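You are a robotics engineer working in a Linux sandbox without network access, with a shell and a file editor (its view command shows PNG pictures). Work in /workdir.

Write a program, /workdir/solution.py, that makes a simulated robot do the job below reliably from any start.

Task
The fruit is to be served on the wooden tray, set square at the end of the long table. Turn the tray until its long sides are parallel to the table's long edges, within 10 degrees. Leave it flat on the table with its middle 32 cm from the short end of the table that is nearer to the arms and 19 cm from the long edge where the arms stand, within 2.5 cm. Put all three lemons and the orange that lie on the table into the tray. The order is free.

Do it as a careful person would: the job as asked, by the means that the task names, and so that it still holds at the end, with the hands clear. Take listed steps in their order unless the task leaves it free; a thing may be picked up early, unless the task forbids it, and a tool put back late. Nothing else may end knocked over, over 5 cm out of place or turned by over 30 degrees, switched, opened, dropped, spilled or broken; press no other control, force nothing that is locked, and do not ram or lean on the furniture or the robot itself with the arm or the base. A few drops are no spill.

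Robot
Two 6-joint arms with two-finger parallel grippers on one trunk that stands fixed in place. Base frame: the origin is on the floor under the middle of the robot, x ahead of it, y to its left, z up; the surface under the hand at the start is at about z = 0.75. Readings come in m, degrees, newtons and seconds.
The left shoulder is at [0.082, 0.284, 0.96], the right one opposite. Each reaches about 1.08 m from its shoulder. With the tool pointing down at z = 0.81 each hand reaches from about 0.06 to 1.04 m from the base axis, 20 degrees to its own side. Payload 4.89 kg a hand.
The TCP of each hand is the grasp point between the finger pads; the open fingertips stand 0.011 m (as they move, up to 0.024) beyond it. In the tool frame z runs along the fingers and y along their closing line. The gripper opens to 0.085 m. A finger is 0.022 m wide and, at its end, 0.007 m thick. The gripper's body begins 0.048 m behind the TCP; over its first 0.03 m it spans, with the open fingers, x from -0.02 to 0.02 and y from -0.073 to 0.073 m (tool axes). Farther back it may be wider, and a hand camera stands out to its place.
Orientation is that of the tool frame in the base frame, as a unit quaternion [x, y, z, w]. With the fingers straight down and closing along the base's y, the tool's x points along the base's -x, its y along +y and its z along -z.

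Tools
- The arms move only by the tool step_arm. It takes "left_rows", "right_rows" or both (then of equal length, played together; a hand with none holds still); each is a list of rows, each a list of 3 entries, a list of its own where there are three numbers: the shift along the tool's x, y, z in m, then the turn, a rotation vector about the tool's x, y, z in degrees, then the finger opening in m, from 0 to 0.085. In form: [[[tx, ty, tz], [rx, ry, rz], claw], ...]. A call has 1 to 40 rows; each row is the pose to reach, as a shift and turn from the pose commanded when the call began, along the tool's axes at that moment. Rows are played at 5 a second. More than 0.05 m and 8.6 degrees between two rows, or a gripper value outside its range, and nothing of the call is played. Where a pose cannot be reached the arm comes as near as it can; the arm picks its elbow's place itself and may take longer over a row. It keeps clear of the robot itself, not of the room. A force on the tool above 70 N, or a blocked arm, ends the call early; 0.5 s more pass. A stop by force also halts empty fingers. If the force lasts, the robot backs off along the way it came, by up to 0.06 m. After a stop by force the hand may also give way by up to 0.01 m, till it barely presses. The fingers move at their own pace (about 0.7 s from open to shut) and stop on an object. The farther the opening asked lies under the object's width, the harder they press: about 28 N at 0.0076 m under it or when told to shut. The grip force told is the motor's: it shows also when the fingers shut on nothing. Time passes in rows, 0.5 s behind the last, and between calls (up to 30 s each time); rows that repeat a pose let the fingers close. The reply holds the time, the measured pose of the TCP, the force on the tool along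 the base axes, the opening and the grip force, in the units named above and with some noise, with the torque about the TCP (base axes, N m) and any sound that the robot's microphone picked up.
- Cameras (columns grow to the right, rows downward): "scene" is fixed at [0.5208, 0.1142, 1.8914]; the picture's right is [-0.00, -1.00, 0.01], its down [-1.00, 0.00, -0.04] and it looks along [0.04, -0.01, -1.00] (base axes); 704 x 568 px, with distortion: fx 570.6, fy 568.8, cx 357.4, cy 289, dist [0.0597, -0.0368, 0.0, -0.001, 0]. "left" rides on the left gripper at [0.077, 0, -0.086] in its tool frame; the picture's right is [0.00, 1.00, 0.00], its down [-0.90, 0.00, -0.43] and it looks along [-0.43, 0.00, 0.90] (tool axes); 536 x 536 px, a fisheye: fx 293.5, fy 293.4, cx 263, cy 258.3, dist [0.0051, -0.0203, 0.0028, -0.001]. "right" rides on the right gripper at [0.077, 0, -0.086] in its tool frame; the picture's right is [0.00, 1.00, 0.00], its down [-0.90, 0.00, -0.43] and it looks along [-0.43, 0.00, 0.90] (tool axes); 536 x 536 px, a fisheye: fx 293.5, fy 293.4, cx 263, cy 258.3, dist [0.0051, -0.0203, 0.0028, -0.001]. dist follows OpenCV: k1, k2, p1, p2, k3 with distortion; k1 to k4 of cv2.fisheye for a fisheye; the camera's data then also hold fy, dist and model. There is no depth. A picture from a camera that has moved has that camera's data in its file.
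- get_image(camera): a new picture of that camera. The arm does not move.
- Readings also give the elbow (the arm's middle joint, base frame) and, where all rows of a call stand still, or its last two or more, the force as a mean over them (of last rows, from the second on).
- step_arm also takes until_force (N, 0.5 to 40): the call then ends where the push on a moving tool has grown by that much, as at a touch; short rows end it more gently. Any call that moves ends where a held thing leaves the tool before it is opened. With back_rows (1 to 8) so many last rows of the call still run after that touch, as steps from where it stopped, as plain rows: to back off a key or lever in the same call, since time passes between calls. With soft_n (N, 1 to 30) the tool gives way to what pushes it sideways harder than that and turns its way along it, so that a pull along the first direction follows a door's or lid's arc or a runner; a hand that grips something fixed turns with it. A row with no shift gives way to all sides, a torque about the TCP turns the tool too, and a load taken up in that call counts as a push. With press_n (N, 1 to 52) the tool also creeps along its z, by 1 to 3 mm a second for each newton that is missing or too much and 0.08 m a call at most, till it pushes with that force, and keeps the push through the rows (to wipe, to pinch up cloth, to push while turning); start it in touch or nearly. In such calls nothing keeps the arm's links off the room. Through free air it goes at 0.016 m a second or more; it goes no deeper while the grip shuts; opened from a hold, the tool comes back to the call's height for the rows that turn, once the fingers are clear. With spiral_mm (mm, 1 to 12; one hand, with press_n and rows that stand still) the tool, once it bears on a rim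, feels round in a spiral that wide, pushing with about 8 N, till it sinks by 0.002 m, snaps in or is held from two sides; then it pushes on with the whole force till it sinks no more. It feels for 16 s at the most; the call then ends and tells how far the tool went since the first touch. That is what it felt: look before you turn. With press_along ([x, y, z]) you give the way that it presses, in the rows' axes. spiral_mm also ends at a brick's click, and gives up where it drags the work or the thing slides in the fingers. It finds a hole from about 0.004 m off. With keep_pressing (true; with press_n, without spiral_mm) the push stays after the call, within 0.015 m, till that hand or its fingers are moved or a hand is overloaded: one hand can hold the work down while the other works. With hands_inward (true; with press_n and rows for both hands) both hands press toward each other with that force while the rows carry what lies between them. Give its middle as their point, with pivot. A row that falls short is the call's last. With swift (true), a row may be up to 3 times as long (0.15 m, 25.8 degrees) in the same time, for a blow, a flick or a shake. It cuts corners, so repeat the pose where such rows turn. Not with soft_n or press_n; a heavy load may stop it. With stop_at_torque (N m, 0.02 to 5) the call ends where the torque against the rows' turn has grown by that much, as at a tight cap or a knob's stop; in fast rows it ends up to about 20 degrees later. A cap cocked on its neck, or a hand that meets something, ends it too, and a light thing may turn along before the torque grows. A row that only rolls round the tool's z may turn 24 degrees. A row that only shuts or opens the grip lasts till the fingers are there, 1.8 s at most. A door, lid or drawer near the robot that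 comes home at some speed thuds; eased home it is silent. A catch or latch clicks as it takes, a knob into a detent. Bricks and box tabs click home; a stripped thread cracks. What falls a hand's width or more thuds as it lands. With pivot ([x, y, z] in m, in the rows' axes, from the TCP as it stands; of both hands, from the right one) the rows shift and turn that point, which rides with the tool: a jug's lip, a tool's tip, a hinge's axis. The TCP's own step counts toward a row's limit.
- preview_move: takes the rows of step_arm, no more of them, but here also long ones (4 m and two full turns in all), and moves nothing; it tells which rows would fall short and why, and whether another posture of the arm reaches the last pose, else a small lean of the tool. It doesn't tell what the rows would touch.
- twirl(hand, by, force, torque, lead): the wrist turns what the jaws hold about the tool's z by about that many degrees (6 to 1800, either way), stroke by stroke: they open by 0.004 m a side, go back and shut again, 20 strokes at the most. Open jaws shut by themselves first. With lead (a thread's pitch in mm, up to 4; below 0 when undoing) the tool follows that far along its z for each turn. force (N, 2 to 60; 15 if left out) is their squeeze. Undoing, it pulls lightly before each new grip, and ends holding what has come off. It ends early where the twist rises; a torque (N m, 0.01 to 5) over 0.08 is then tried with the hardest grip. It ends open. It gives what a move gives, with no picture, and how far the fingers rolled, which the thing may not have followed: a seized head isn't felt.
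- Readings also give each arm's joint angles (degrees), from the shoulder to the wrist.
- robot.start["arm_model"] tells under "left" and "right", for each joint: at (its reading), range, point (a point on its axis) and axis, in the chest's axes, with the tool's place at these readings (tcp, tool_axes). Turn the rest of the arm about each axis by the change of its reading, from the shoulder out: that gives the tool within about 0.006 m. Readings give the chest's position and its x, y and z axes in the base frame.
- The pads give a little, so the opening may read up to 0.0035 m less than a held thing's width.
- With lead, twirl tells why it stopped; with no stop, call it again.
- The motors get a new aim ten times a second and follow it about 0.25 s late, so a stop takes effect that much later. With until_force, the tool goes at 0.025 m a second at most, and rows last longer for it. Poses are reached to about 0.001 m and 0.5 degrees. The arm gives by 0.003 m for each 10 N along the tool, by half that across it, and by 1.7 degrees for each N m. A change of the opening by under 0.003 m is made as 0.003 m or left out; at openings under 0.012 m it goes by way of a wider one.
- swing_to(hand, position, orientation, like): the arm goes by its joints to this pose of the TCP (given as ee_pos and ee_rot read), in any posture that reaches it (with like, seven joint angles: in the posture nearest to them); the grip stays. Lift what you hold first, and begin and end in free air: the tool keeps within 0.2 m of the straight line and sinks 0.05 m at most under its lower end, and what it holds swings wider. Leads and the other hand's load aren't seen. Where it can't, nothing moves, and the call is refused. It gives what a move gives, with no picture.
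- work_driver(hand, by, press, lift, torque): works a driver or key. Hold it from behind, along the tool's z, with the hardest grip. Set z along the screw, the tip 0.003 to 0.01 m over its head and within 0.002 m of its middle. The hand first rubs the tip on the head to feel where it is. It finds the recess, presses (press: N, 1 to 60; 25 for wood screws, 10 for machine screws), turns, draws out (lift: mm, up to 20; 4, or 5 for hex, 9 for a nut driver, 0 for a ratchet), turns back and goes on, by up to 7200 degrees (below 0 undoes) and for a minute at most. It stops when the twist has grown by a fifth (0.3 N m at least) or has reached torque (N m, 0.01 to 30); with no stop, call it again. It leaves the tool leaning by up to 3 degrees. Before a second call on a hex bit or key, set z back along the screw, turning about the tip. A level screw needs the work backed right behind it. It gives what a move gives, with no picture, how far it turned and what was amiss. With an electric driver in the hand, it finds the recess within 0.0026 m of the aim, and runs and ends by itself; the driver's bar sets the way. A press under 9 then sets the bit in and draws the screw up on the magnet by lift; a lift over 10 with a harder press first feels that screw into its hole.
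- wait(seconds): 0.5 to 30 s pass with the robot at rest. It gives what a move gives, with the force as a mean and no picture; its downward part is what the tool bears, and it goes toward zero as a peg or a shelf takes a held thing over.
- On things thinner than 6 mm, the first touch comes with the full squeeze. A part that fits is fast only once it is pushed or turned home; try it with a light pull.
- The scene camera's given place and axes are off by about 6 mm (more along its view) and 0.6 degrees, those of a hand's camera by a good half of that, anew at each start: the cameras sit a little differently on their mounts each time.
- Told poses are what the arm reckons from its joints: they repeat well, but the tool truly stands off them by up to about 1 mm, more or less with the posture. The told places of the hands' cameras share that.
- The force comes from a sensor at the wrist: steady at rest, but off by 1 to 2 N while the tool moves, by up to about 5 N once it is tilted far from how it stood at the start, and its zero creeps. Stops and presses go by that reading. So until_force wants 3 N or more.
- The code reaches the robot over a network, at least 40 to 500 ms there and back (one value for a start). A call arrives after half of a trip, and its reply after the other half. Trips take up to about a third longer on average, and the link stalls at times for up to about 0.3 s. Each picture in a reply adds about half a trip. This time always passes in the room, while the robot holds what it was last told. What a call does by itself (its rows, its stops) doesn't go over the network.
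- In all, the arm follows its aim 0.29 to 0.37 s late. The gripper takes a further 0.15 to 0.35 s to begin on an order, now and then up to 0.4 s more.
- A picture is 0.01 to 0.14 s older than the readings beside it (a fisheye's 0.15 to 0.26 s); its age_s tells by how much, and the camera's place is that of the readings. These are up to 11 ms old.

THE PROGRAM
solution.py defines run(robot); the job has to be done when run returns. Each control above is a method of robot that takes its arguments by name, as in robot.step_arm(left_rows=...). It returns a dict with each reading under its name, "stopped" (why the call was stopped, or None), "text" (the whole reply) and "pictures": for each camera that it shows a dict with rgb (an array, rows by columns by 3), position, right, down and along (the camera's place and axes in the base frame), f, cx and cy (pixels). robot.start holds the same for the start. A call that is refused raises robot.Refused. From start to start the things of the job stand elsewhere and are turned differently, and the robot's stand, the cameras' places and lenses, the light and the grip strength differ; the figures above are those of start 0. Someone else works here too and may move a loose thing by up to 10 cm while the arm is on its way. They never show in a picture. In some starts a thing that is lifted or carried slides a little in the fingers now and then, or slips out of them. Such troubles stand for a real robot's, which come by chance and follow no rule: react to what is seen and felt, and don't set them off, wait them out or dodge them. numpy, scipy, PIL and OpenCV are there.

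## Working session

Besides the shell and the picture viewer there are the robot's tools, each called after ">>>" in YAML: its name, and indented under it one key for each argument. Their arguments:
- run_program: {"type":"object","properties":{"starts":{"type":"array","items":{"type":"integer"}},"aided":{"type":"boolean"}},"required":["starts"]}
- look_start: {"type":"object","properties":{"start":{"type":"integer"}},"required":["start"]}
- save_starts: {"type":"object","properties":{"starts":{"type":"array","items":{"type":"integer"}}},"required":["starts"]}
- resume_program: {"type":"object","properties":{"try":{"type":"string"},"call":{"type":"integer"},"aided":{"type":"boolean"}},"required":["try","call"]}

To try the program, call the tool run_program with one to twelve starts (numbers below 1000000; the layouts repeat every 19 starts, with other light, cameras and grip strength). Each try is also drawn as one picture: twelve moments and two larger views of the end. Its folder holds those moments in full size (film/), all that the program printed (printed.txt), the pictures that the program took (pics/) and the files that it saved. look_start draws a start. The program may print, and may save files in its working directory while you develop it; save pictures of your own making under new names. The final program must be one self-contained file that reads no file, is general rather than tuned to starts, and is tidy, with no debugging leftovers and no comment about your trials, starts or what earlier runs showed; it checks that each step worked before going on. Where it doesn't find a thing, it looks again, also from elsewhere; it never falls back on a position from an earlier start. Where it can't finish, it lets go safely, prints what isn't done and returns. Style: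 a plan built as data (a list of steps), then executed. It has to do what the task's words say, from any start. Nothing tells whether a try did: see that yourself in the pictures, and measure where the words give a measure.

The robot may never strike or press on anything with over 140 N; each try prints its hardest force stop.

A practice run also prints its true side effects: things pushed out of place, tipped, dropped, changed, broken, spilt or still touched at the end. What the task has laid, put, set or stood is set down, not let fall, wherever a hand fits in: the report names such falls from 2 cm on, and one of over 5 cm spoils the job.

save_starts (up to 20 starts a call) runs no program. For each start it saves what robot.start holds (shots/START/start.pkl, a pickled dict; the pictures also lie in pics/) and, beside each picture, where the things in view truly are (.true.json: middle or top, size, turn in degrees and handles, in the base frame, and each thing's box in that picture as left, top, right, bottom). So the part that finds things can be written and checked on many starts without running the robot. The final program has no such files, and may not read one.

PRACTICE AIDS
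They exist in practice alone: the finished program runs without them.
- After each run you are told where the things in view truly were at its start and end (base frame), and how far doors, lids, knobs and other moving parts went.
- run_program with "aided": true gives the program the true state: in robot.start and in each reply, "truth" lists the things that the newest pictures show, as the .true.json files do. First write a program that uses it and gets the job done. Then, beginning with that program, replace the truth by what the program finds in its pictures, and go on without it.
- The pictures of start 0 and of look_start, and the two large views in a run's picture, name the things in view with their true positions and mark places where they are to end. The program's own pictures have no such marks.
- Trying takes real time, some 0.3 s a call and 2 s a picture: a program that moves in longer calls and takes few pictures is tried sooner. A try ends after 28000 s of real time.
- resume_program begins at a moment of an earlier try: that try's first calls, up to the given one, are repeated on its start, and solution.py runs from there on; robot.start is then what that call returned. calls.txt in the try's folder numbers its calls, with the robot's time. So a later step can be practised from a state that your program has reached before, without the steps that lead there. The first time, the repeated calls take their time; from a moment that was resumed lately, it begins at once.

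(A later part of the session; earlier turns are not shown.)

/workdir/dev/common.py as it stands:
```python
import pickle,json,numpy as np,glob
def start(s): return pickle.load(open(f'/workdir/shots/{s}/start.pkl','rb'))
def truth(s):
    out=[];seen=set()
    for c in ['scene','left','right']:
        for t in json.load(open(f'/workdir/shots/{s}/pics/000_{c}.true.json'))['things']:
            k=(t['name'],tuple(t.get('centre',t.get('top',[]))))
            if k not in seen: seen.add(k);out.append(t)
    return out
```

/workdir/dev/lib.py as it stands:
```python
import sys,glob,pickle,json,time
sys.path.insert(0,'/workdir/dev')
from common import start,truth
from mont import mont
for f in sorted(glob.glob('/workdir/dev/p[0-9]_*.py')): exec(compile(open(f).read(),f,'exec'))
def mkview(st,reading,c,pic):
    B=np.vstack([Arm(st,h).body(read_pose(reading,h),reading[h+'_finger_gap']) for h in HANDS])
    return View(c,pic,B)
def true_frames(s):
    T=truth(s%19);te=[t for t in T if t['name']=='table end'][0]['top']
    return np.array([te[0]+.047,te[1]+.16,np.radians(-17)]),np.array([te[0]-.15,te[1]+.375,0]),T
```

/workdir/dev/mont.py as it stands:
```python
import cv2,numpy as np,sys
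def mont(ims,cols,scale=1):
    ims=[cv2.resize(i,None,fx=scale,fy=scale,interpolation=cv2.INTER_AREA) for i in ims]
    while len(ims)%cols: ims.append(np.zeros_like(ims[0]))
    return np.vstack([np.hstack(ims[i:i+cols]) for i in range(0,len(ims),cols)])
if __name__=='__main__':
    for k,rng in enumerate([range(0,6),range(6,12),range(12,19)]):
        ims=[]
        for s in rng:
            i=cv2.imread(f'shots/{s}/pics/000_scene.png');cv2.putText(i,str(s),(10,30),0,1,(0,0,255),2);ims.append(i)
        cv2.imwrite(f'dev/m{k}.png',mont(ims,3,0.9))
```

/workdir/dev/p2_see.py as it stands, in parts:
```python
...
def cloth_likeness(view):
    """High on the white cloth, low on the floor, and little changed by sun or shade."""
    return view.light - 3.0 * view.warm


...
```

>>> run_program:
  starts: [19,20,21,22,23,24,25,26,27,28,29,30]

```text
start 19: the program ran to its end; ended at 32 s after 21 calls; force stops 0; side effects: none; picture: runs/004_start19/film.png
truly, at the start (base frame, m): wooden tray middle [0.737, 0.36, 0.783], turned -107.0 degrees; table end top [0.69, 0.2, 0.75], turned -90.0 degrees; lemon middle [0.816, -0.216, 0.775], turned -50.0 degrees; tray top [0.737, 0.36, 0.761], turned -107.0 degrees; lemon middle [0.652, -0.036, 0.776], turned 176.0 degrees; lemon middle [0.62, -0.234, 0.778], turned -90.0 degrees; orange middle [0.897, -0.089, 0.784], turned -123.0 degrees; sketched canvas middle [0.781, -0.467, 0.891], turned -94.0 degrees; table easel middle [0.774, -0.462, 0.855], turned -94.0 degrees; tied ruscus bunch middle [0.942, -0.196, 1.038], turned -90.0 degrees; easel back leg middle [0.816, -0.465, 0.85], turned to 26.0 degrees (shut 0.0, open 26.0); glass vase middle [0.911, -0.213, 0.842], turned -90.0 degrees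; linen placemat middle [0.725, -0.502, 0.751], its own corners [[0.611, -0.343, 0.751], [0.613, -0.663, 0.751], [0.839, -0.661, 0.751], [0.837, -0.341, 0.751]], 100% lying open
truly, at the end (base frame, m): wooden tray middle [0.737, 0.36, 0.783], turned -107.0 degrees; table end top [0.69, 0.2, 0.75], turned -90.0 degrees; lemon middle [0.816, -0.216, 0.775], turned -50.0 degrees; tray top [0.737, 0.36, 0.761], turned -107.0 degrees; lemon middle [0.652, -0.036, 0.776], turned 176.0 degrees; lemon middle [0.62, -0.234, 0.778], turned -90.0 degrees; orange middle [0.897, -0.089, 0.784], turned -123.0 degrees; sketched canvas middle [0.781, -0.467, 0.891], turned -94.0 degrees
truly, parts that move: easel back leg turns from 0 (shut) to 26 (open) degrees: 26 at the start, 14.5 to 26 on the way, 26 at the end; wing nut turns from -180 (shut) to 0 (open) degrees: -0 at the start, -0 to -0 on the way, -0 at the end; easel back leg turns from 0 (shut) to 26 (open) degrees: 14.5 at the start, 14.5 to 14.5 on the way, 14.5 at the end; easel back leg turns from 0 (shut) to 26 (open) degrees: 26 at the start, 26 to 26 on the way, 26 at the end
left [0.728 0.364 1.05 ] -> [0.7282, 0.3639, 1.0499] [-0.3, 0.0, 0.3] 0.0853 0.0 None [] 2.1
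right [ 0.528 -0.236  1.05 ] -> [0.5284, -0.2357, 1.0501] [-0.1, 0.0, -0.5] 0.0853 0.0 None [] 2.1
[ 0.728       0.364      -0.27925268] [0.545 0.571 0.   ]
left [0.675 0.351 1.03 ] -> [0.6748, 0.3514, 1.0298] [0.5, -0.1, 0.3] 0.0853 0.0 None [] 7.4
left [0.765 0.191 1.   ] -> [0.7645, 0.1904, 1.0002] [0.5, 0.0, -0.3] 0.0853 0.0 None [] 11.5
right [ 0.495 -0.279  1.05 ] -> [0.4945, -0.2793, 1.0502] [0.1, 0.3, -0.5] 0.0853 0.0 None [] 11.5
left [0.425 0.621 1.08 ] -> [0.4239, 0.6202, 1.0778] [0.5, -0.5, -0.3] 0.0853 0.0 None [] 17.3
right [ 0.675 -0.049  1.   ] -> [0.6747, -0.0486, 0.9989] [-0.1, -0.3, 0.1] 0.0853 0.0 None [] 17.3
right [ 0.665 -0.029  1.   ] -> [0.6655, -0.0287, 1.0004] [-0.1, -0.3, -0.6] 0.0853 0.1 None [] 21.3
right [ 0.635 -0.299  1.   ] -> [0.6342, -0.2998, 1.0003] [-0.3, -0.5, -1.2] 0.0853 0.1 None [] 25.7
right [ 0.395 -0.379  1.08 ] -> [0.3949, -0.3789, 1.0793] [0.0, 0.3, -0.1] 0.0853 0.0 None [] 30.1

start 20: the program ran to its end; ended at 25 s after 21 calls; force stops 0; side effects: none; picture: runs/004_start20/film.png
truly, at the start (base frame, m): wooden tray middle [0.787, 0.31, 0.783], turned -107.0 degrees; table end top [0.74, 0.15, 0.75], turned -90.0 degrees; lemon middle [0.866, -0.266, 0.775], turned -50.0 degrees; tray top [0.787, 0.31, 0.761], turned -107.0 degrees; lemon middle [0.629, -0.122, 0.776], turned -146.0 degrees; lemon middle [0.67, -0.284, 0.778], turned -90.0 degrees; orange middle [0.947, -0.139, 0.784], turned -123.0 degrees; tied ruscus bunch middle [0.992, -0.246, 1.038], turned -90.0 degrees; sketched canvas middle [0.831, -0.517, 0.891], turned -94.0 degrees; table easel middle [0.824, -0.512, 0.855], turned -94.0 degrees
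truly, at the end (base frame, m): wooden tray middle [0.787, 0.31, 0.783], turned -107.0 degrees; table end top [0.74, 0.15, 0.75], turned -90.0 degrees; lemon middle [0.866, -0.266, 0.775], turned -50.0 degrees; tray top [0.787, 0.31, 0.761], turned -107.0 degrees; lemon middle [0.629, -0.122, 0.776], turned -146.0 degrees; lemon middle [0.67, -0.284, 0.778], turned -90.0 degrees; orange middle [0.947, -0.139, 0.784], turned -123.0 degrees; sketched canvas middle [0.831, -0.517, 0.891], turned -94.0 degrees
truly, parts that move: easel back leg turns from 0 (shut) to 26 (open) degrees: 26 at the start, 14.5 to 26 on the way, 26 at the end; easel back leg turns from 0 (shut) to 26 (open) degrees: 14.5 at the start, 14.5 to 14.5 on the way, 14.5 at the end; easel back leg turns from 0 (shut) to 26 (open) degrees: 26 at the start, 26 to 26 on the way, 26 at the end; wing nut turns from -180 (shut) to 0 (open) degrees: -0 at the start, -0 to -0 on the way, -0 at the end
left [0.788 0.322 1.05 ] -> [0.7878, 0.3218, 1.0501] [-0.6, -0.2, -0.6] 0.0851 0.0 None [] 2.6
right [ 0.588 -0.278  1.05 ] -> [0.5876, -0.278, 1.05] [0.1, 0.7, 0.5] 0.0851 0.1 None [] 2.6
[ 0.788       0.322      -0.27925268] [0.59  0.529 0.   ]
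left [0.72  0.309 1.03 ] -> [0.7206, 0.3089, 1.0298] [-0.1, -0.3, -0.4] 0.0851 0.1 None [] 6.7
left [0.81  0.149 1.   ] -> [0.8094, 0.1491, 1.0001] [0.8, 0.2, -0.1] 0.0851 0.0 None [] 9.6
right [ 0.54  -0.321  1.05 ] -> [0.5404, -0.3215, 1.0506] [-0.1, 0.2, -0.4] 0.0851 0.1 None [] 9.6
left [0.47  0.579 1.08 ] -> [0.4686, 0.5774, 1.0817] [0.0, 0.7, -0.1] 0.0851 0.1 None [] 14.6
right [ 0.72  -0.091  1.   ] -> [0.7198, -0.091, 0.9995] [0.0, 0.6, -0.1] 0.0851 0.1 None [] 14.6
right [ 0.71  -0.071  1.   ] -> [0.7098, -0.0705, 1.0007] [0.8, -0.1, -0.5] 0.0851 0.1 None [] 17.5
right [ 0.68  -0.341  1.   ] -> [0.6803, -0.3418, 1.0003] [-0.5, 0.2, -0.3] 0.0851 0.1 None [] 20.8
right [ 0.44  -0.421  1.08 ] -> [0.4402, -0.4203, 1.0809] [-0.1, 0.5, 0.4] 0.0851 0.1 None [] 24.1

start 21: the program ran to its end; ended at 26 s after 21 calls; force stops 0; side effects: none; picture: runs/004_start21/film.png
truly, at the start (base frame, m): wooden tray middle [0.787, 0.26, 0.783], turned -107.0 degrees; table end top [0.74, 0.1, 0.75], turned -90.0 degrees; lemon middle [0.866, -0.316, 0.775], turned -50.0 degrees; tray top [0.787, 0.26, 0.761], turned -107.0 degrees; lemon middle [0.752, -0.123, 0.776], turned 81.0 degrees; lemon middle [0.642, -0.186, 0.778], turned -170.0 degrees; orange middle [0.947, -0.189, 0.784], turned -123.0 degrees; tied ruscus bunch middle [0.992, -0.296, 1.038], turned -90.0 degrees
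truly, at the end (base frame, m): wooden tray middle [0.787, 0.26, 0.783], turned -107.0 degrees; table end top [0.74, 0.1, 0.75], turned -90.0 degrees; lemon middle [0.866, -0.316, 0.775], turned -50.0 degrees; tray top [0.787, 0.26, 0.761], turned -107.0 degrees; lemon middle [0.752, -0.123, 0.776], turned 81.0 degrees; lemon middle [0.642, -0.186, 0.778], turned -170.0 degrees; orange middle [0.947, -0.189, 0.784], turned -123.0 degrees
truly, parts that move: easel back leg turns from 0 (shut) to 26 (open) degrees: 26 at the start, 14.5 to 26 on the way, 26 at the end; wing nut turns from -180 (shut) to 0 (open) degrees: -0 at the start, -0 to -0 on the way, -0 at the end
left [0.782 0.25  1.05 ] -> [0.7815, 0.2503, 1.0498] [-0.2, -0.2, 0.3] 0.0852 0.1 None [] 2.4
right [ 0.582 -0.35   1.05 ] -> [0.5816, -0.3502, 1.0508] [0.2, 0.0, 0.2] 0.0852 0.0 None [] 2.4
[ 0.782       0.25       -0.27925268] [0.5412505  0.53487309 0.01308997]
left [0.671 0.315 1.03 ] -> [0.6713, 0.3148, 1.03] [0.1, -0.5, 0.2] 0.0852 0.1 None [] 6.5
left [0.761 0.155 1.   ] -> [0.7601, 0.1537, 0.9993] [-0.5, 2.3, 1.1] 0.0852 0.0 None [] 9.9
right [ 0.491 -0.315  1.05 ] -> [0.4915, -0.3151, 1.0492] [0.1, 0.2, -0.1] 0.0852 0.0 None [] 9.9
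left [0.421 0.585 1.08 ] -> [0.4204, 0.5836, 1.0809] [-0.1, -0.1, -0.1] 0.0852 0.1 None [] 14.7
right [ 0.671 -0.085  1.   ] -> [0.6711, -0.0849, 0.9986] [0.6, 0.2, -0.3] 0.0852 0.1 None [] 14.7
right [ 0.661 -0.065  1.   ] -> [0.6614, -0.0653, 1.0] [1.4, 0.5, -2.0] 0.0852 0.0 None [] 17.6
right [ 0.631 -0.335  1.   ] -> [0.6321, -0.3349, 1.0007] [1.2, 0.9, -1.3] 0.0852 0.0 None [] 21.0
right [ 0.391 -0.415  1.08 ] -> [0.3917, -0.4159, 1.0806] [-0.1, 0.3, 0.0] 0.0852 0.0 None [] 24.6

start 22: the program ran to its end; ended at 27 s after 21 calls; force stops 0; side effects: none; picture: runs/004_start22/film.png
truly, at the start (base frame, m): wooden tray middle [0.737, 0.26, 0.783], turned -107.0 degrees; table end top [0.69, 0.1, 0.75], turned -90.0 degrees; lemon middle [0.816, -0.316, 0.775], turned -50.0 degrees; tray top [0.737, 0.26, 0.761], turned -107.0 degrees; lemon middle [0.693, -0.149, 0.776], turned -103.0 degrees; lemon middle [0.62, -0.334, 0.778], turned -90.0 degrees; orange middle [0.897, -0.189, 0.784], turned -123.0 degrees; tied ruscus bunch middle [0.942, -0.296, 1.038], turned -90.0 degrees; glass vase middle [0.911, -0.313, 0.842], turned -90.0 degrees; sketched canvas middle [0.781, -0.567, 0.891], turned -94.0 degrees; table easel middle [0.774, -0.562, 0.855], turned -94.0 degrees; easel back leg middle [0.816, -0.565, 0.85], turned to 26.0 degrees (shut 0.0, open 26.0); half burnt candle middle [0.925, -0.007, 0.803], turned -70.0 degrees; candle glass middle [0.926, -0.009, 0.818], turned -90.0 degrees
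truly, at the end (base frame, m): wooden tray middle [0.737, 0.26, 0.783], turned -107.0 degrees; table end top [0.69, 0.1, 0.75], turned -90.0 degrees; lemon middle [0.816, -0.316, 0.775], turned -50.0 degrees; tray top [0.737, 0.26, 0.761], turned -107.0 degrees; lemon middle [0.693, -0.149, 0.776], turned -103.0 degrees; lemon middle [0.62, -0.334, 0.778], turned -90.0 degrees; orange middle [0.897, -0.189, 0.784], turned -123.0 degrees
truly, parts that move: easel back leg turns from 0 (shut) to 26 (open) degrees: 26 at the start, 14.5 to 26 on the way, 26 at the end; wing nut turns from -180 (shut) to 0 (open) degrees: -0 at the start, -0 to -0 on the way, -0 at the end; easel back leg turns from 0 (shut) to 26 (open) degrees: 14.5 at the start, 14.5 to 14.5 on the way, 14.5 at the end; easel back leg turns from 0 (shut) to 26 (open) degrees: 26 at the start, 26 to 26 on the way, 26 at the end
left [0.734 0.25  1.05 ] -> [0.7337, 0.2503, 1.0502] [0.3, -0.1, 0.0] 0.0852 0.2 None [] 1.8
right [ 0.534 -0.35   1.05 ] -> [0.5341, -0.3499, 1.0503] [-0.2, 0.1, -0.6] 0.0852 0.1 None [] 1.8
[ 0.734       0.25       -0.27925268] [0.542 0.52  0.   ]
left [0.672 0.3   1.03 ] -> [0.6725, 0.2993, 1.0303] [0.5, -0.1, 0.3] 0.0852 0.0 None [] 6.3
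left [0.762 0.14  1.   ] -> [0.7619, 0.1403, 0.9999] [0.5, -1.4, 0.6] 0.0852 0.1 None [] 9.7
right [ 0.492 -0.33   1.05 ] -> [0.4917, -0.3309, 1.0495] [0.0, -0.3, -0.1] 0.0852 0.1 None [] 9.7
left [0.422 0.57  1.08 ] -> [0.4217, 0.57, 1.0816] [0.9, -0.4, -0.3] 0.0852 0.1 None [] 14.7
right [ 0.672 -0.1    1.   ] -> [0.6723, -0.0999, 1.0004] [-0.7, 0.6, -0.9] 0.0852 0.0 None [] 14.7
right [ 0.662 -0.08   1.   ] -> [0.662, -0.0801, 1.0008] [-2.4, -0.5, -0.2] 0.0852 0.0 None [] 18.0
right [ 0.632 -0.35   1.   ] -> [0.6307, -0.3501, 0.999] [-1.3, 1.0, -1.3] 0.0852 0.0 None [] 21.6
right [ 0.392 -0.43   1.08 ] -> [0.3924, -0.4305, 1.0803] [0.0, -0.1, -0.2] 0.0852 0.0 None [] 25.2

start 23: the program ran to its end; ended at 28 s after 21 calls; force stops 0; side effects: none; picture: runs/004_start23/film.png
truly, at the start (base frame, m): wooden tray middle [0.686, 0.31, 0.783], turned -107.0 degrees; table end top [0.64, 0.15, 0.75], turned -90.0 degrees; lemon middle [0.766, -0.266, 0.775], turned -50.0 degrees; tray top [0.686, 0.31, 0.761], turned -107.0 degrees; lemon middle [0.592, -0.127, 0.776], turned -134.0 degrees; lemon middle [0.57, -0.284, 0.778], turned -90.0 degrees; orange middle [0.847, -0.139, 0.784], turned -123.0 degrees; tied ruscus bunch middle [0.892, -0.246, 1.038], turned -90.0 degrees; glass vase middle [0.861, -0.262, 0.842], turned -90.0 degrees; sketched canvas middle [0.731, -0.517, 0.891], turned -94.0 degrees
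truly, at the end (base frame, m): wooden tray middle [0.686, 0.31, 0.783], turned -107.0 degrees; table end top [0.64, 0.15, 0.75], turned -90.0 degrees; lemon middle [0.766, -0.266, 0.775], turned -50.0 degrees; tray top [0.686, 0.31, 0.761], turned -107.0 degrees; lemon middle [0.592, -0.127, 0.776], turned -134.0 degrees; lemon middle [0.57, -0.284, 0.778], turned -90.0 degrees; orange middle [0.847, -0.139, 0.784], turned -123.0 degrees
truly, parts that move: easel back leg turns from 0 (shut) to 26 (open) degrees: 26 at the start, 14.5 to 26 on the way, 26 at the end; wing nut turns from -180 (shut) to 0 (open) degrees: -0 at the start, -0 to -0 on the way, -0 at the end
left [0.692 0.322 1.05 ] -> [0.6915, 0.322, 1.0501] [0.0, 0.1, 0.4] 0.0853 0.0 None [] 1.7
right [ 0.492 -0.278  1.05 ] -> [0.4914, -0.2777, 1.05] [-0.4, 0.3, 0.7] 0.0853 0.1 None [] 1.7
[ 0.692       0.322      -0.27925268] [0.449 0.598 0.   ]
left [0.579 0.378 1.03 ] -> [0.5787, 0.378, 1.0303] [0.5, -0.5, 0.5] 0.0853 0.0 None [] 6.3
left [0.669 0.218 1.   ] -> [0.6687, 0.2186, 0.9993] [-0.7, 0.2, 0.7] 0.0853 0.0 None [] 9.8
right [ 0.399 -0.252  1.05 ] -> [0.3989, -0.2521, 1.0497] [-0.2, 0.7, 0.9] 0.0853 0.0 None [] 9.8
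left [0.329 0.648 1.08 ] -> [0.3288, 0.6478, 1.0786] [-0.2, -0.5, 0.0] 0.0853 0.0 None [] 15.1
right [ 0.579 -0.022  1.   ] -> [0.5789, -0.0217, 0.9999] [0.7, -0.4, -0.8] 0.0853 0.0 None [] 15.1
right [ 0.569 -0.002  1.   ] -> [0.5695, -0.0021, 1.0007] [1.3, -0.4, -4.0] 0.0853 0.0 None [] 18.6
right [ 0.539 -0.272  1.   ] -> [0.5388, -0.2721, 1.0005] [0.4, 0.0, -0.5] 0.0853 0.0 None [] 22.4
right [ 0.299 -0.352  1.08 ] -> [0.2983, -0.3508, 1.0784] [0.6, 0.3, 0.5] 0.0853 0.1 None [] 26.4

start 24: the program ran to its end; ended at 27 s after 21 calls; force stops 0; side effects: none; picture: runs/004_start24/film.png
truly, at the start (base frame, m): wooden tray middle [0.787, 0.31, 0.783], turned -107.0 degrees; table end top [0.74, 0.15, 0.75], turned -90.0 degrees; lemon middle [0.866, -0.266, 0.775], turned -50.0 degrees; tray top [0.787, 0.31, 0.761], turned -107.0 degrees; lemon middle [0.767, -0.148, 0.776], turned 110.0 degrees; lemon middle [0.673, -0.116, 0.778], turned 41.0 degrees; orange middle [0.947, -0.139, 0.784], turned -123.0 degrees
truly, at the end (base frame, m): wooden tray middle [0.787, 0.31, 0.783], turned -107.0 degrees; table end top [0.74, 0.15, 0.75], turned -90.0 degrees; lemon middle [0.866, -0.266, 0.775], turned -50.0 degrees; tray top [0.787, 0.31, 0.761], turned -107.0 degrees; lemon middle [0.767, -0.148, 0.776], turned 110.0 degrees; lemon middle [0.673, -0.116, 0.778], turned 41.0 degrees; orange middle [0.947, -0.139, 0.784], turned -123.0 degrees; sketched canvas middle [0.831, -0.517, 0.891], turned -94.0 degrees
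truly, parts that move: easel back leg turns from 0 (shut) to 26 (open) degrees: 26 at the start, 14.5 to 26 on the way, 26 at the end; easel back leg turns from 0 (shut) to 26 (open) degrees: 14.5 at the start, 14.5 to 14.5 on the way, 14.5 at the end; easel back leg turns from 0 (shut) to 26 (open) degrees: 26 at the start, 26 to 26 on the way, 26 at the end; wing nut turns from -180 (shut) to 0 (open) degrees: -0 at the start, -0 to -0 on the way, -0 at the end
left [0.788 0.322 1.05 ] -> [0.7878, 0.3219, 1.0499] [-0.4, -0.1, -0.1] 0.0853 0.1 None [] 2.0
right [ 0.588 -0.278  1.05 ] -> [0.5879, -0.2784, 1.0497] [-0.2, 0.0, 0.2] 0.0853 0.2 None [] 2.0
[ 0.788       0.322      -0.31415927] [0.593 0.529 0.   ]
left [0.723 0.309 1.03 ] -> [0.7228, 0.3092, 1.0307] [0.3, -0.2, 0.3] 0.0853 0.1 None [] 6.5
left [0.813 0.149 1.   ] -> [0.8125, 0.1487, 0.9994] [0.3, -0.8, 0.6] 0.0853 0.0 None [] 9.8
right [ 0.543 -0.321  1.05 ] -> [0.5432, -0.3209, 1.0506] [0.4, 0.1, 0.6] 0.0853 0.1 None [] 9.8
left [0.473 0.579 1.08 ] -> [0.4706, 0.5774, 1.0793] [0.0, -0.3, -0.2] 0.0853 0.0 None [] 14.9
right [ 0.723 -0.091  1.   ] -> [0.723, -0.0902, 0.9995] [-0.1, -0.5, 0.2] 0.0853 0.1 None [] 14.9
right [ 0.713 -0.071  1.   ] -> [0.7128, -0.0709, 1.0004] [0.7, -0.8, 0.9] 0.0853 0.0 None [] 18.0
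right [ 0.683 -0.341  1.   ] -> [0.6818, -0.3418, 1.0005] [-0.2, -0.9, 0.6] 0.0853 0.1 None [] 21.5
right [ 0.443 -0.421  1.08 ] -> [0.443, -0.421, 1.0794] [0.4, 0.1, 0.3] 0.0853 0.1 None [] 25.1

start 25: the program ran to its end; ended at 30 s after 21 calls; force stops 0; side effects: none; picture: runs/004_start25/film.png
truly, at the start (base frame, m): wooden tray middle [0.737, 0.36, 0.783], turned -107.0 degrees; table end top [0.69, 0.2, 0.75], turned -90.0 degrees; lemon middle [0.816, -0.216, 0.775], turned -50.0 degrees; tray top [0.737, 0.36, 0.761], turned -107.0 degrees; lemon middle [0.667, -0.067, 0.776], turned 98.0 degrees; lemon middle [0.62, -0.234, 0.778], turned -90.0 degrees; orange middle [0.897, -0.089, 0.784], turned -123.0 degrees; sketched canvas middle [0.781, -0.467, 0.891], turned -94.0 degrees; half burnt candle middle [0.925, 0.093, 0.803], turned -70.0 degrees; candle glass middle [0.926, 0.091, 0.818], turned -90.0 degrees; table easel middle [0.774, -0.462, 0.855], turned -94.0 degrees; tied ruscus bunch middle [0.942, -0.196, 1.038], turned -90.0 degrees; easel back leg middle [0.816, -0.465, 0.85], turned to 26.0 degrees (shut 0.0, open 26.0); glass vase middle [0.911, -0.213, 0.842], turned -90.0 degrees
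truly, at the end (base frame, m): wooden tray middle [0.737, 0.36, 0.783], turned -107.0 degrees; table end top [0.69, 0.2, 0.75], turned -90.0 degrees; lemon middle [0.816, -0.216, 0.775], turned -50.0 degrees; tray top [0.737, 0.36, 0.761], turned -107.0 degrees; lemon middle [0.667, -0.067, 0.776], turned 98.0 degrees; lemon middle [0.62, -0.234, 0.778], turned -90.0 degrees; orange middle [0.897, -0.089, 0.784], turned -123.0 degrees
truly, parts that move: easel back leg turns from 0 (shut) to 26 (open) degrees: 26 at the start, 14.5 to 26 on the way, 26 at the end; wing nut turns from -180 (shut) to 0 (open) degrees: -0 at the start, -0 to -0 on the way, -0 at the end
left [0.74 0.37 1.05] -> [0.7398, 0.3705, 1.0498] [-0.4, 0.0, -0.5] 0.0851 0.0 None [] 2.1
right [ 0.54 -0.23  1.05] -> [0.5403, -0.2301, 1.0502] [-0.3, 0.8, -0.5] 0.0851 0.1 None [] 2.1
[ 0.74        0.37       -0.31415927] [0.548 0.664 0.   ]
left [0.678 0.444 1.03 ] -> [0.6779, 0.4443, 1.0301] [0.3, -0.7, 0.3] 0.0851 0.0 None [] 6.9
left [0.768 0.284 1.   ] -> [0.7675, 0.284, 1.0005] [-0.8, 0.8, -0.1] 0.0851 0.1 None [] 10.7
right [ 0.498 -0.186  1.05 ] -> [0.4972, -0.186, 1.0498] [0.4, -0.1, -0.3] 0.0851 0.0 None [] 10.7
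left [0.428 0.714 1.08 ] -> [0.4289, 0.7142, 1.0778] [0.2, -0.4, -0.2] 0.0851 0.0 None [] 16.3
right [0.678 0.044 1.   ] -> [0.6774, 0.0448, 1.0005] [-0.4, -0.1, -0.4] 0.0851 0.0 None [] 16.3
right [0.668 0.064 1.   ] -> [0.6674, 0.0645, 1.0] [0.0, -2.0, 0.7] 0.0851 0.1 None [] 20.1
right [ 0.638 -0.206  1.   ] -> [0.6384, -0.2063, 0.9993] [-0.9, -0.5, -1.2] 0.0851 0.0 None [] 24.2
right [ 0.398 -0.286  1.08 ] -> [0.3978, -0.2863, 1.0807] [0.4, 0.0, 0.3] 0.0851 0.1 None [] 28.2

start 26: the program ran to its end; ended at 27 s after 21 calls; force stops 0; side effects: none; picture: runs/004_start26/film.png
truly, at the start (base frame, m): wooden tray middle [0.687, 0.36, 0.783], turned -107.0 degrees; table end top [0.64, 0.2, 0.75], turned -90.0 degrees; lemon middle [0.766, -0.216, 0.775], turned -50.0 degrees; tray top [0.687, 0.36, 0.761], turned -107.0 degrees; lemon middle [0.582, -0.037, 0.776], turned 104.0 degrees; lemon middle [0.57, -0.234, 0.778], turned -90.0 degrees; orange middle [0.847, -0.089, 0.784], turned -123.0 degrees; sketched canvas middle [0.731, -0.467, 0.891], turned -94.0 degrees; tied ruscus bunch middle [0.892, -0.196, 1.038], turned -90.0 degrees; half burnt candle middle [0.875, 0.093, 0.803], turned -70.0 degrees; table easel middle [0.724, -0.462, 0.855], turned -94.0 degrees; candle glass middle [0.876, 0.091, 0.818], turned -90.0 degrees; glass vase middle [0.861, -0.213, 0.842], turned -90.0 degrees; easel back leg middle [0.766, -0.465, 0.85], turned to 26.0 degrees (shut 0.0, open 26.0); wing nut middle [0.994, 0.074, 0.937], turned to -0.0 degrees (shut -180.0, open 0.0); linen placemat middle [0.675, -0.502, 0.751], its own corners [[0.561, -0.343, 0.751], [0.563, -0.663, 0.751], [0.789, -0.661, 0.751], [0.787, -0.341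, 0.751]], 100% lying open
truly, at the end (base frame, m): wooden tray middle [0.687, 0.36, 0.783], turned -107.0 degrees; table end top [0.64, 0.2, 0.75], turned -90.0 degrees; lemon middle [0.766, -0.216, 0.775], turned -50.0 degrees; tray top [0.687, 0.36, 0.761], turned -107.0 degrees; lemon middle [0.582, -0.037, 0.776], turned 104.0 degrees; lemon middle [0.57, -0.234, 0.778], turned -90.0 degrees; orange middle [0.847, -0.089, 0.784], turned -123.0 degrees
truly, parts that move: easel back leg turns from 0 (shut) to 26 (open) degrees: 26 at the start, 14.5 to 26 on the way, 26 at the end; wing nut turns from -180 (shut) to 0 (open) degrees: -0 at the start, -0 to -0 on the way, -0 at the end
left [0.686 0.358 1.05 ] -> [0.686, 0.3584, 1.0499] [0.2, 0.5, -0.3] 0.0853 0.0 None [] 1.7
right [ 0.486 -0.242  1.05 ] -> [0.4863, -0.2419, 1.0495] [0.5, 0.0, -0.2] 0.0853 0.1 None [] 1.7
[ 0.686       0.358      -0.27925268] [0.497 0.691 0.   ]
left [0.627 0.471 1.03 ] -> [0.6268, 0.4706, 1.0301] [1.0, 0.0, -0.1] 0.0853 0.0 None [] 6.1
left [0.717 0.311 1.   ] -> [0.7161, 0.3113, 1.0007] [0.9, -0.9, 1.8] 0.0853 0.0 None [] 9.7
right [ 0.447 -0.159  1.05 ] -> [0.4467, -0.1588, 1.0504] [0.0, -0.1, -0.1] 0.0853 0.1 None [] 9.7
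left [0.377 0.741 1.08 ] -> [0.3793, 0.7422, 1.0799] [1.2, 1.0, -0.7] 0.0853 0.0 None [] 15.0
right [0.627 0.071 1.   ] -> [0.6265, 0.0714, 0.9989] [-1.2, -0.4, -0.1] 0.0853 0.1 None [] 15.0
right [0.617 0.091 1.   ] -> [0.6172, 0.0909, 1.0013] [0.0, -0.3, -0.1] 0.0853 0.0 None [] 18.2
right [ 0.587 -0.179  1.   ] -> [0.586, -0.1789, 1.0001] [-1.9, 1.4, -1.0] 0.0853 0.0 None [] 21.9
right [ 0.347 -0.259  1.08 ] -> [0.3471, -0.2595, 1.0803] [0.6, 0.1, -0.1] 0.0853 0.0 None [] 25.7

start 27: the program ran to its end; ended at 29 s after 21 calls; force stops 0; side effects: none; picture: runs/004_start27/film.png
truly, at the start (base frame, m): wooden tray middle [0.687, 0.31, 0.783], turned -107.0 degrees; table end top [0.64, 0.15, 0.75], turned -90.0 degrees; lemon middle [0.766, -0.266, 0.775], turned -50.0 degrees; tray top [0.687, 0.31, 0.761], turned -107.0 degrees; lemon middle [0.618, -0.137, 0.776], turned -163.0 degrees; lemon middle [0.57, -0.284, 0.778], turned -90.0 degrees; orange middle [0.847, -0.139, 0.784], turned -123.0 degrees; sketched canvas middle [0.731, -0.517, 0.891], turned -94.0 degrees; tied ruscus bunch middle [0.892, -0.246, 1.038], turned -90.0 degrees; table easel middle [0.724, -0.512, 0.855], turned -94.0 degrees; glass vase middle [0.861, -0.263, 0.842], turned -90.0 degrees; easel back leg middle [0.766, -0.515, 0.85], turned to 26.0 degrees (shut 0.0, open 26.0); linen placemat middle [0.675, -0.552, 0.751], its own corners [[0.561, -0.393, 0.751], [0.563, -0.713, 0.751], [0.789, -0.711, 0.751], [0.787, -0.391, 0.751]], 100% lying open
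truly, at the end (base frame, m): wooden tray middle [0.687, 0.31, 0.783], turned -107.0 degrees; table end top [0.64, 0.15, 0.75], turned -90.0 degrees; lemon middle [0.766, -0.266, 0.775], turned -50.0 degrees; tray top [0.687, 0.31, 0.761], turned -107.0 degrees; lemon middle [0.618, -0.137, 0.776], turned -163.0 degrees; lemon middle [0.57, -0.284, 0.778], turned -90.0 degrees; orange middle [0.847, -0.139, 0.784], turned -123.0 degrees; sketched canvas middle [0.731, -0.517, 0.891], turned -94.0 degrees
truly, parts that move: easel back leg turns from 0 (shut) to 26 (open) degrees: 26 at the start, 14.5 to 26 on the way, 26 at the end; wing nut turns from -180 (shut) to 0 (open) degrees: -0 at the start, -0 to -0 on the way, -0 at the end; easel back leg turns from 0 (shut) to 26 (open) degrees: 14.5 at the start, 14.5 to 14.5 on the way, 14.5 at the end; easel back leg turns from 0 (shut) to 26 (open) degrees: 26 at the start, 26 to 26 on the way, 26 at the end
left [0.686 0.316 1.05 ] -> [0.6859, 0.3158, 1.0499] [-0.1, -0.1, 0.5] 0.0851 0.0 None [] 1.9
right [ 0.486 -0.284  1.05 ] -> [0.4859, -0.284, 1.0495] [-0.2, -0.2, 0.0] 0.0851 0.1 None [] 1.9
[ 0.686       0.316      -0.31415927] [0.488 0.526 0.   ]
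left [0.618 0.306 1.03 ] -> [0.6188, 0.306, 1.0306] [0.0, 0.1, -0.1] 0.0851 0.0 None [] 6.6
left [0.708 0.146 1.   ] -> [0.7068, 0.1457, 0.9996] [-0.2, 0.4, -1.1] 0.0851 0.0 None [] 10.3
right [ 0.438 -0.324  1.05 ] -> [0.4382, -0.3244, 1.0498] [-0.6, -0.3, -0.2] 0.0851 0.1 None [] 10.3
left [0.368 0.576 1.08 ] -> [0.3678, 0.5748, 1.0782] [-0.1, -0.2, -0.6] 0.0851 0.1 None [] 15.7
right [ 0.618 -0.094  1.   ] -> [0.6163, -0.0926, 0.9996] [0.2, -0.2, 0.7] 0.0851 0.1 None [] 15.7
right [ 0.608 -0.074  1.   ] -> [0.6084, -0.0743, 1.0006] [0.0, 0.3, 0.8] 0.0851 0.1 None [] 19.3
right [ 0.578 -0.344  1.   ] -> [0.5768, -0.3437, 0.9994] [-1.3, -0.9, 0.4] 0.0851 0.1 None [] 23.5
right [ 0.338 -0.424  1.08 ] -> [0.3381, -0.4244, 1.0795] [-0.1, -0.5, 0.2] 0.0851 0.0 None [] 27.5

start 28: the program ran to its end; ended at 26 s after 21 calls; force stops 0; side effects: none; picture: runs/004_start28/film.png
truly, at the start (base frame, m): wooden tray middle [0.736, 0.31, 0.783], turned -107.0 degrees; table end top [0.69, 0.15, 0.75], turned -90.0 degrees; lemon middle [0.816, -0.266, 0.775], turned -50.0 degrees; tray top [0.736, 0.31, 0.761], turned -107.0 degrees; lemon middle [0.585, -0.107, 0.776], turned -40.0 degrees; lemon middle [0.62, -0.284, 0.778], turned -90.0 degrees; orange middle [0.897, -0.139, 0.784], turned -123.0 degrees; tied ruscus bunch middle [0.942, -0.246, 1.038], turned -90.0 degrees; half burnt candle middle [0.925, 0.043, 0.803], turned -70.0 degrees; candle glass middle [0.926, 0.041, 0.818], turned -90.0 degrees
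truly, at the end (base frame, m): wooden tray middle [0.736, 0.31, 0.783], turned -107.0 degrees; table end top [0.69, 0.15, 0.75], turned -90.0 degrees; lemon middle [0.816, -0.266, 0.775], turned -50.0 degrees; tray top [0.736, 0.31, 0.761], turned -107.0 degrees; lemon middle [0.585, -0.107, 0.776], turned -40.0 degrees; lemon middle [0.62, -0.284, 0.778], turned -90.0 degrees; orange middle [0.897, -0.139, 0.784], turned -123.0 degrees; sketched canvas middle [0.781, -0.517, 0.891], turned -94.0 degrees
truly, parts that move: easel back leg turns from 0 (shut) to 26 (open) degrees: 26 at the start, 14.5 to 26 on the way, 26 at the end; easel back leg turns from 0 (shut) to 26 (open) degrees: 14.5 at the start, 14.5 to 14.5 on the way, 14.5 at the end; easel back leg turns from 0 (shut) to 26 (open) degrees: 26 at the start, 26 to 26 on the way, 26 at the end; wing nut turns from -180 (shut) to 0 (open) degrees: -0 at the start, -0 to -0 on the way, -0 at the end
left [0.74  0.322 1.05 ] -> [0.7394, 0.3221, 1.0504] [-0.3, -0.2, 0.3] 0.0853 0.2 None [] 1.6
right [ 0.54  -0.278  1.05 ] -> [0.5392, -0.279, 1.0498] [0.4, 0.5, 0.0] 0.0853 0.0 None [] 1.6
[ 0.74        0.322      -0.31415927] [ 0.54768698  0.52853499 -0.01308997]
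left [0.678 0.309 1.03 ] -> [0.6781, 0.3084, 1.0302] [0.5, 0.4, 0.0] 0.0853 0.1 None [] 5.8
left [0.768 0.149 1.   ] -> [0.767, 0.148, 0.9995] [-0.4, 0.9, -0.2] 0.0853 0.1 None [] 9.0
right [ 0.498 -0.321  1.05 ] -> [0.4978, -0.3217, 1.0497] [0.3, -0.2, -0.2] 0.0853 0.1 None [] 9.0
left [0.428 0.579 1.08 ] -> [0.427, 0.5784, 1.0777] [0.2, 0.2, 0.3] 0.0853 0.1 None [] 13.9
right [ 0.678 -0.091  1.   ] -> [0.6782, -0.0906, 1.0007] [-0.4, 0.7, 0.2] 0.0853 0.1 None [] 13.9
right [ 0.668 -0.071  1.   ] -> [0.6677, -0.0715, 1.0001] [-0.6, 1.6, -0.4] 0.0853 0.0 None [] 17.0
right [ 0.638 -0.341  1.   ] -> [0.6358, -0.3408, 1.0011] [-0.6, 1.4, 1.0] 0.0853 0.0 None [] 20.5
right [ 0.398 -0.421  1.08 ] -> [0.398, -0.4218, 1.0798] [0.8, 0.6, -0.2] 0.0853 0.1 None [] 24.1

start 29: the program ran to its end; ended at 29 s after 21 calls; force stops 0; side effects: none; picture: runs/004_start29/film.png
truly, at the start (base frame, m): wooden tray middle [0.737, 0.26, 0.783], turned -107.0 degrees; table end top [0.69, 0.1, 0.75], turned -90.0 degrees; lemon middle [0.816, -0.316, 0.775], turned -50.0 degrees; tray top [0.737, 0.26, 0.761], turned -107.0 degrees; lemon middle [0.689, -0.165, 0.776], turned 134.0 degrees; lemon middle [0.573, -0.172, 0.778], turned -90.0 degrees; orange middle [0.897, -0.189, 0.784], turned -123.0 degrees; tied ruscus bunch middle [0.942, -0.296, 1.038], turned -90.0 degrees; glass vase middle [0.911, -0.313, 0.842], turned -90.0 degrees
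truly, at the end (base frame, m): wooden tray middle [0.737, 0.26, 0.783], turned -107.0 degrees; table end top [0.69, 0.1, 0.75], turned -90.0 degrees; lemon middle [0.816, -0.316, 0.775], turned -50.0 degrees; tray top [0.737, 0.26, 0.761], turned -107.0 degrees; lemon middle [0.689, -0.165, 0.776], turned 134.0 degrees; lemon middle [0.573, -0.172, 0.778], turned -90.0 degrees; orange middle [0.897, -0.189, 0.784], turned -123.0 degrees; sketched canvas middle [0.781, -0.567, 0.891], turned -94.0 degrees; table easel middle [0.774, -0.562, 0.855], turned -94.0 degrees
truly, parts that move: easel back leg turns from 0 (shut) to 26 (open) degrees: 26 at the start, 14.5 to 26 on the way, 26 at the end; wing nut turns from -180 (shut) to 0 (open) degrees: -0 at the start, -0 to -0 on the way, -0 at the end; easel back leg turns from 0 (shut) to 26 (open) degrees: 14.5 at the start, 14.5 to 14.5 on the way, 14.5 at the end; easel back leg turns from 0 (shut) to 26 (open) degrees: 26 at the start, 26 to 26 on the way, 26 at the end
left [0.728 0.262 1.05 ] -> [0.7279, 0.2619, 1.0506] [-0.2, 0.1, 0.5] 0.0851 0.0 None [] 2.1
right [ 0.528 -0.338  1.05 ] -> [0.528, -0.3384, 1.0503] [0.4, 0.3, 0.0] 0.0851 0.0 None [] 2.1
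[ 0.728       0.262      -0.31415927] [ 0.55363737  0.47963886 -0.02617994]
left [0.684 0.26  1.03 ] -> [0.6833, 0.2597, 1.03] [0.4, 0.0, 0.1] 0.0851 0.1 None [] 6.8
left [0.774 0.1   1.   ] -> [0.7734, 0.0993, 1.0006] [0.7, 0.7, 0.5] 0.0851 0.1 None [] 10.4
right [ 0.504 -0.37   1.05 ] -> [0.5029, -0.3705, 1.0501] [0.2, 0.3, 0.1] 0.0851 0.1 None [] 10.4
left [0.434 0.53  1.08 ] -> [0.4321, 0.5278, 1.0797] [0.1, 0.2, -0.2] 0.0851 0.1 None [] 15.7
right [ 0.684 -0.14   1.   ] -> [0.6843, -0.1401, 0.9998] [-0.3, 0.5, -0.2] 0.0851 0.1 None [] 15.7
right [ 0.674 -0.12   1.   ] -> [0.6738, -0.1206, 1.0007] [1.3, 1.9, -0.4] 0.0851 0.0 None [] 19.3
right [ 0.644 -0.39   1.   ] -> [0.6437, -0.3906, 0.9996] [0.1, 2.0, -0.5] 0.0851 0.1 None [] 23.4
right [ 0.404 -0.47   1.08 ] -> [0.4032, -0.47, 1.08] [0.2, 0.3, 0.0] 0.0851 0.1 None [] 27.4

start 30: the program ran to its end; ended at 25 s after 21 calls; force stops 0; side effects: none; picture: runs/004_start30/film.png
truly, at the start (base frame, m): wooden tray middle [0.787, 0.26, 0.783], turned -107.0 degrees; table end top [0.74, 0.1, 0.75], turned -90.0 degrees; lemon middle [0.866, -0.316, 0.775], turned -50.0 degrees; tray top [0.787, 0.26, 0.761], turned -107.0 degrees; lemon middle [0.756, -0.126, 0.776], turned -69.0 degrees; lemon middle [0.67, -0.334, 0.778], turned -90.0 degrees; orange middle [0.947, -0.189, 0.784], turned -123.0 degrees; tied ruscus bunch middle [0.992, -0.296, 1.038], turned -90.0 degrees; glass vase middle [0.961, -0.313, 0.842], turned -90.0 degrees; sketched canvas middle [0.831, -0.567, 0.891], turned -94.0 degrees; table easel middle [0.824, -0.562, 0.855], turned -94.0 degrees; easel back leg middle [0.866, -0.565, 0.85], turned to 26.0 degrees (shut 0.0, open 26.0)
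truly, at the end (base frame, m): wooden tray middle [0.787, 0.26, 0.783], turned -107.0 degrees; table end top [0.74, 0.1, 0.75], turned -90.0 degrees; lemon middle [0.866, -0.316, 0.775], turned -50.0 degrees; tray top [0.787, 0.26, 0.761], turned -107.0 degrees; lemon middle [0.756, -0.126, 0.776], turned -69.0 degrees; lemon middle [0.67, -0.334, 0.778], turned -90.0 degrees; orange middle [0.947, -0.189, 0.784], turned -123.0 degrees; sketched canvas middle [0.831, -0.567, 0.891], turned -94.0 degrees
truly, parts that move: easel back leg turns from 0 (shut) to 26 (open) degrees: 26 at the start, 14.5 to 26 on the way, 26 at the end; easel back leg turns from 0 (shut) to 26 (open) degrees: 14.5 at the start, 14.5 to 14.5 on the way, 14.5 at the end; easel back leg turns from 0 (shut) to 26 (open) degrees: 26 at the start, 26 to 26 on the way, 26 at the end; wing nut turns from -180 (shut) to 0 (open) degrees: -0 at the start, -0 to -0 on the way, -0 at the end
left [0.776 0.262 1.05 ] -> [0.776, 0.2624, 1.0502] [-0.3, -0.4, -0.5] 0.0852 0.1 None [] 2.2
right [ 0.576 -0.338  1.05 ] -> [0.5765, -0.3379, 1.0501] [-0.2, 0.1, 0.1] 0.0852 0.1 None [] 2.2
[ 0.776       0.262      -0.31415927] [ 0.59872497  0.47133839 -0.01308997]
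left [0.729 0.251 1.03 ] -> [0.7286, 0.2507, 1.0294] [0.5, 0.0, -0.1] 0.0852 0.1 None [] 6.3
left [0.819 0.091 1.   ] -> [0.8187, 0.0915, 1.0008] [-0.8, 0.7, 0.4] 0.0852 0.2 None [] 9.3
right [ 0.549 -0.379  1.05 ] -> [0.5487, -0.3793, 1.0496] [0.4, 0.3, 0.1] 0.0852 0.0 None [] 9.3
left [0.479 0.521 1.08 ] -> [0.4776, 0.5193, 1.0808] [0.2, -0.8, -0.2] 0.0852 0.1 None [] 14.1
right [ 0.729 -0.149  1.   ] -> [0.7286, -0.1493, 1.0002] [-0.1, -0.5, 0.4] 0.0852 0.0 None [] 14.1
right [ 0.719 -0.129  1.   ] -> [0.719, -0.1281, 1.0012] [-0.4, -1.2, 0.5] 0.0852 0.0 None [] 17.1
right [ 0.689 -0.399  1.   ] -> [0.689, -0.3992, 0.9998] [0.2, -0.9, -0.6] 0.0852 0.0 None [] 20.5
right [ 0.449 -0.479  1.08 ] -> [0.4483, -0.479, 1.079] [0.1, -0.2, 0.3] 0.0852 0.1 None [] 23.9
```

```bash
cd /workdir/dev; cat >> lib.py <<'E'
def load(d):
    S=pickle.load(open(d+'/shots.pkl','rb'));s=int(d.rstrip('/').split('start')[-1]);st=start(s%19)
    st0=S[0][3]
    return s,{(tag if tag!='start' else c):mkview(st0,r,c,p) for tag,c,p,r in S}
E
cat > t2.py <<'E'
from lib import *
ims=[]
for s in (21,22,23,25,26,29):
    _,V=load(f'../runs/004_start{s}')
    for k in('L1',):
        v=V[k];ims.append(v.picture['rgb'][...,::-1])
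        ims.append(cv2.cvtColor(np.clip(128+70*cloth_likeness(v),0,255).astype('u1'),cv2.COLOR_GRAY2BGR))
cv2.imwrite('a.png',mont(ims,4,0.8))
E
python3 t2.py
```

```text
(no output)
```

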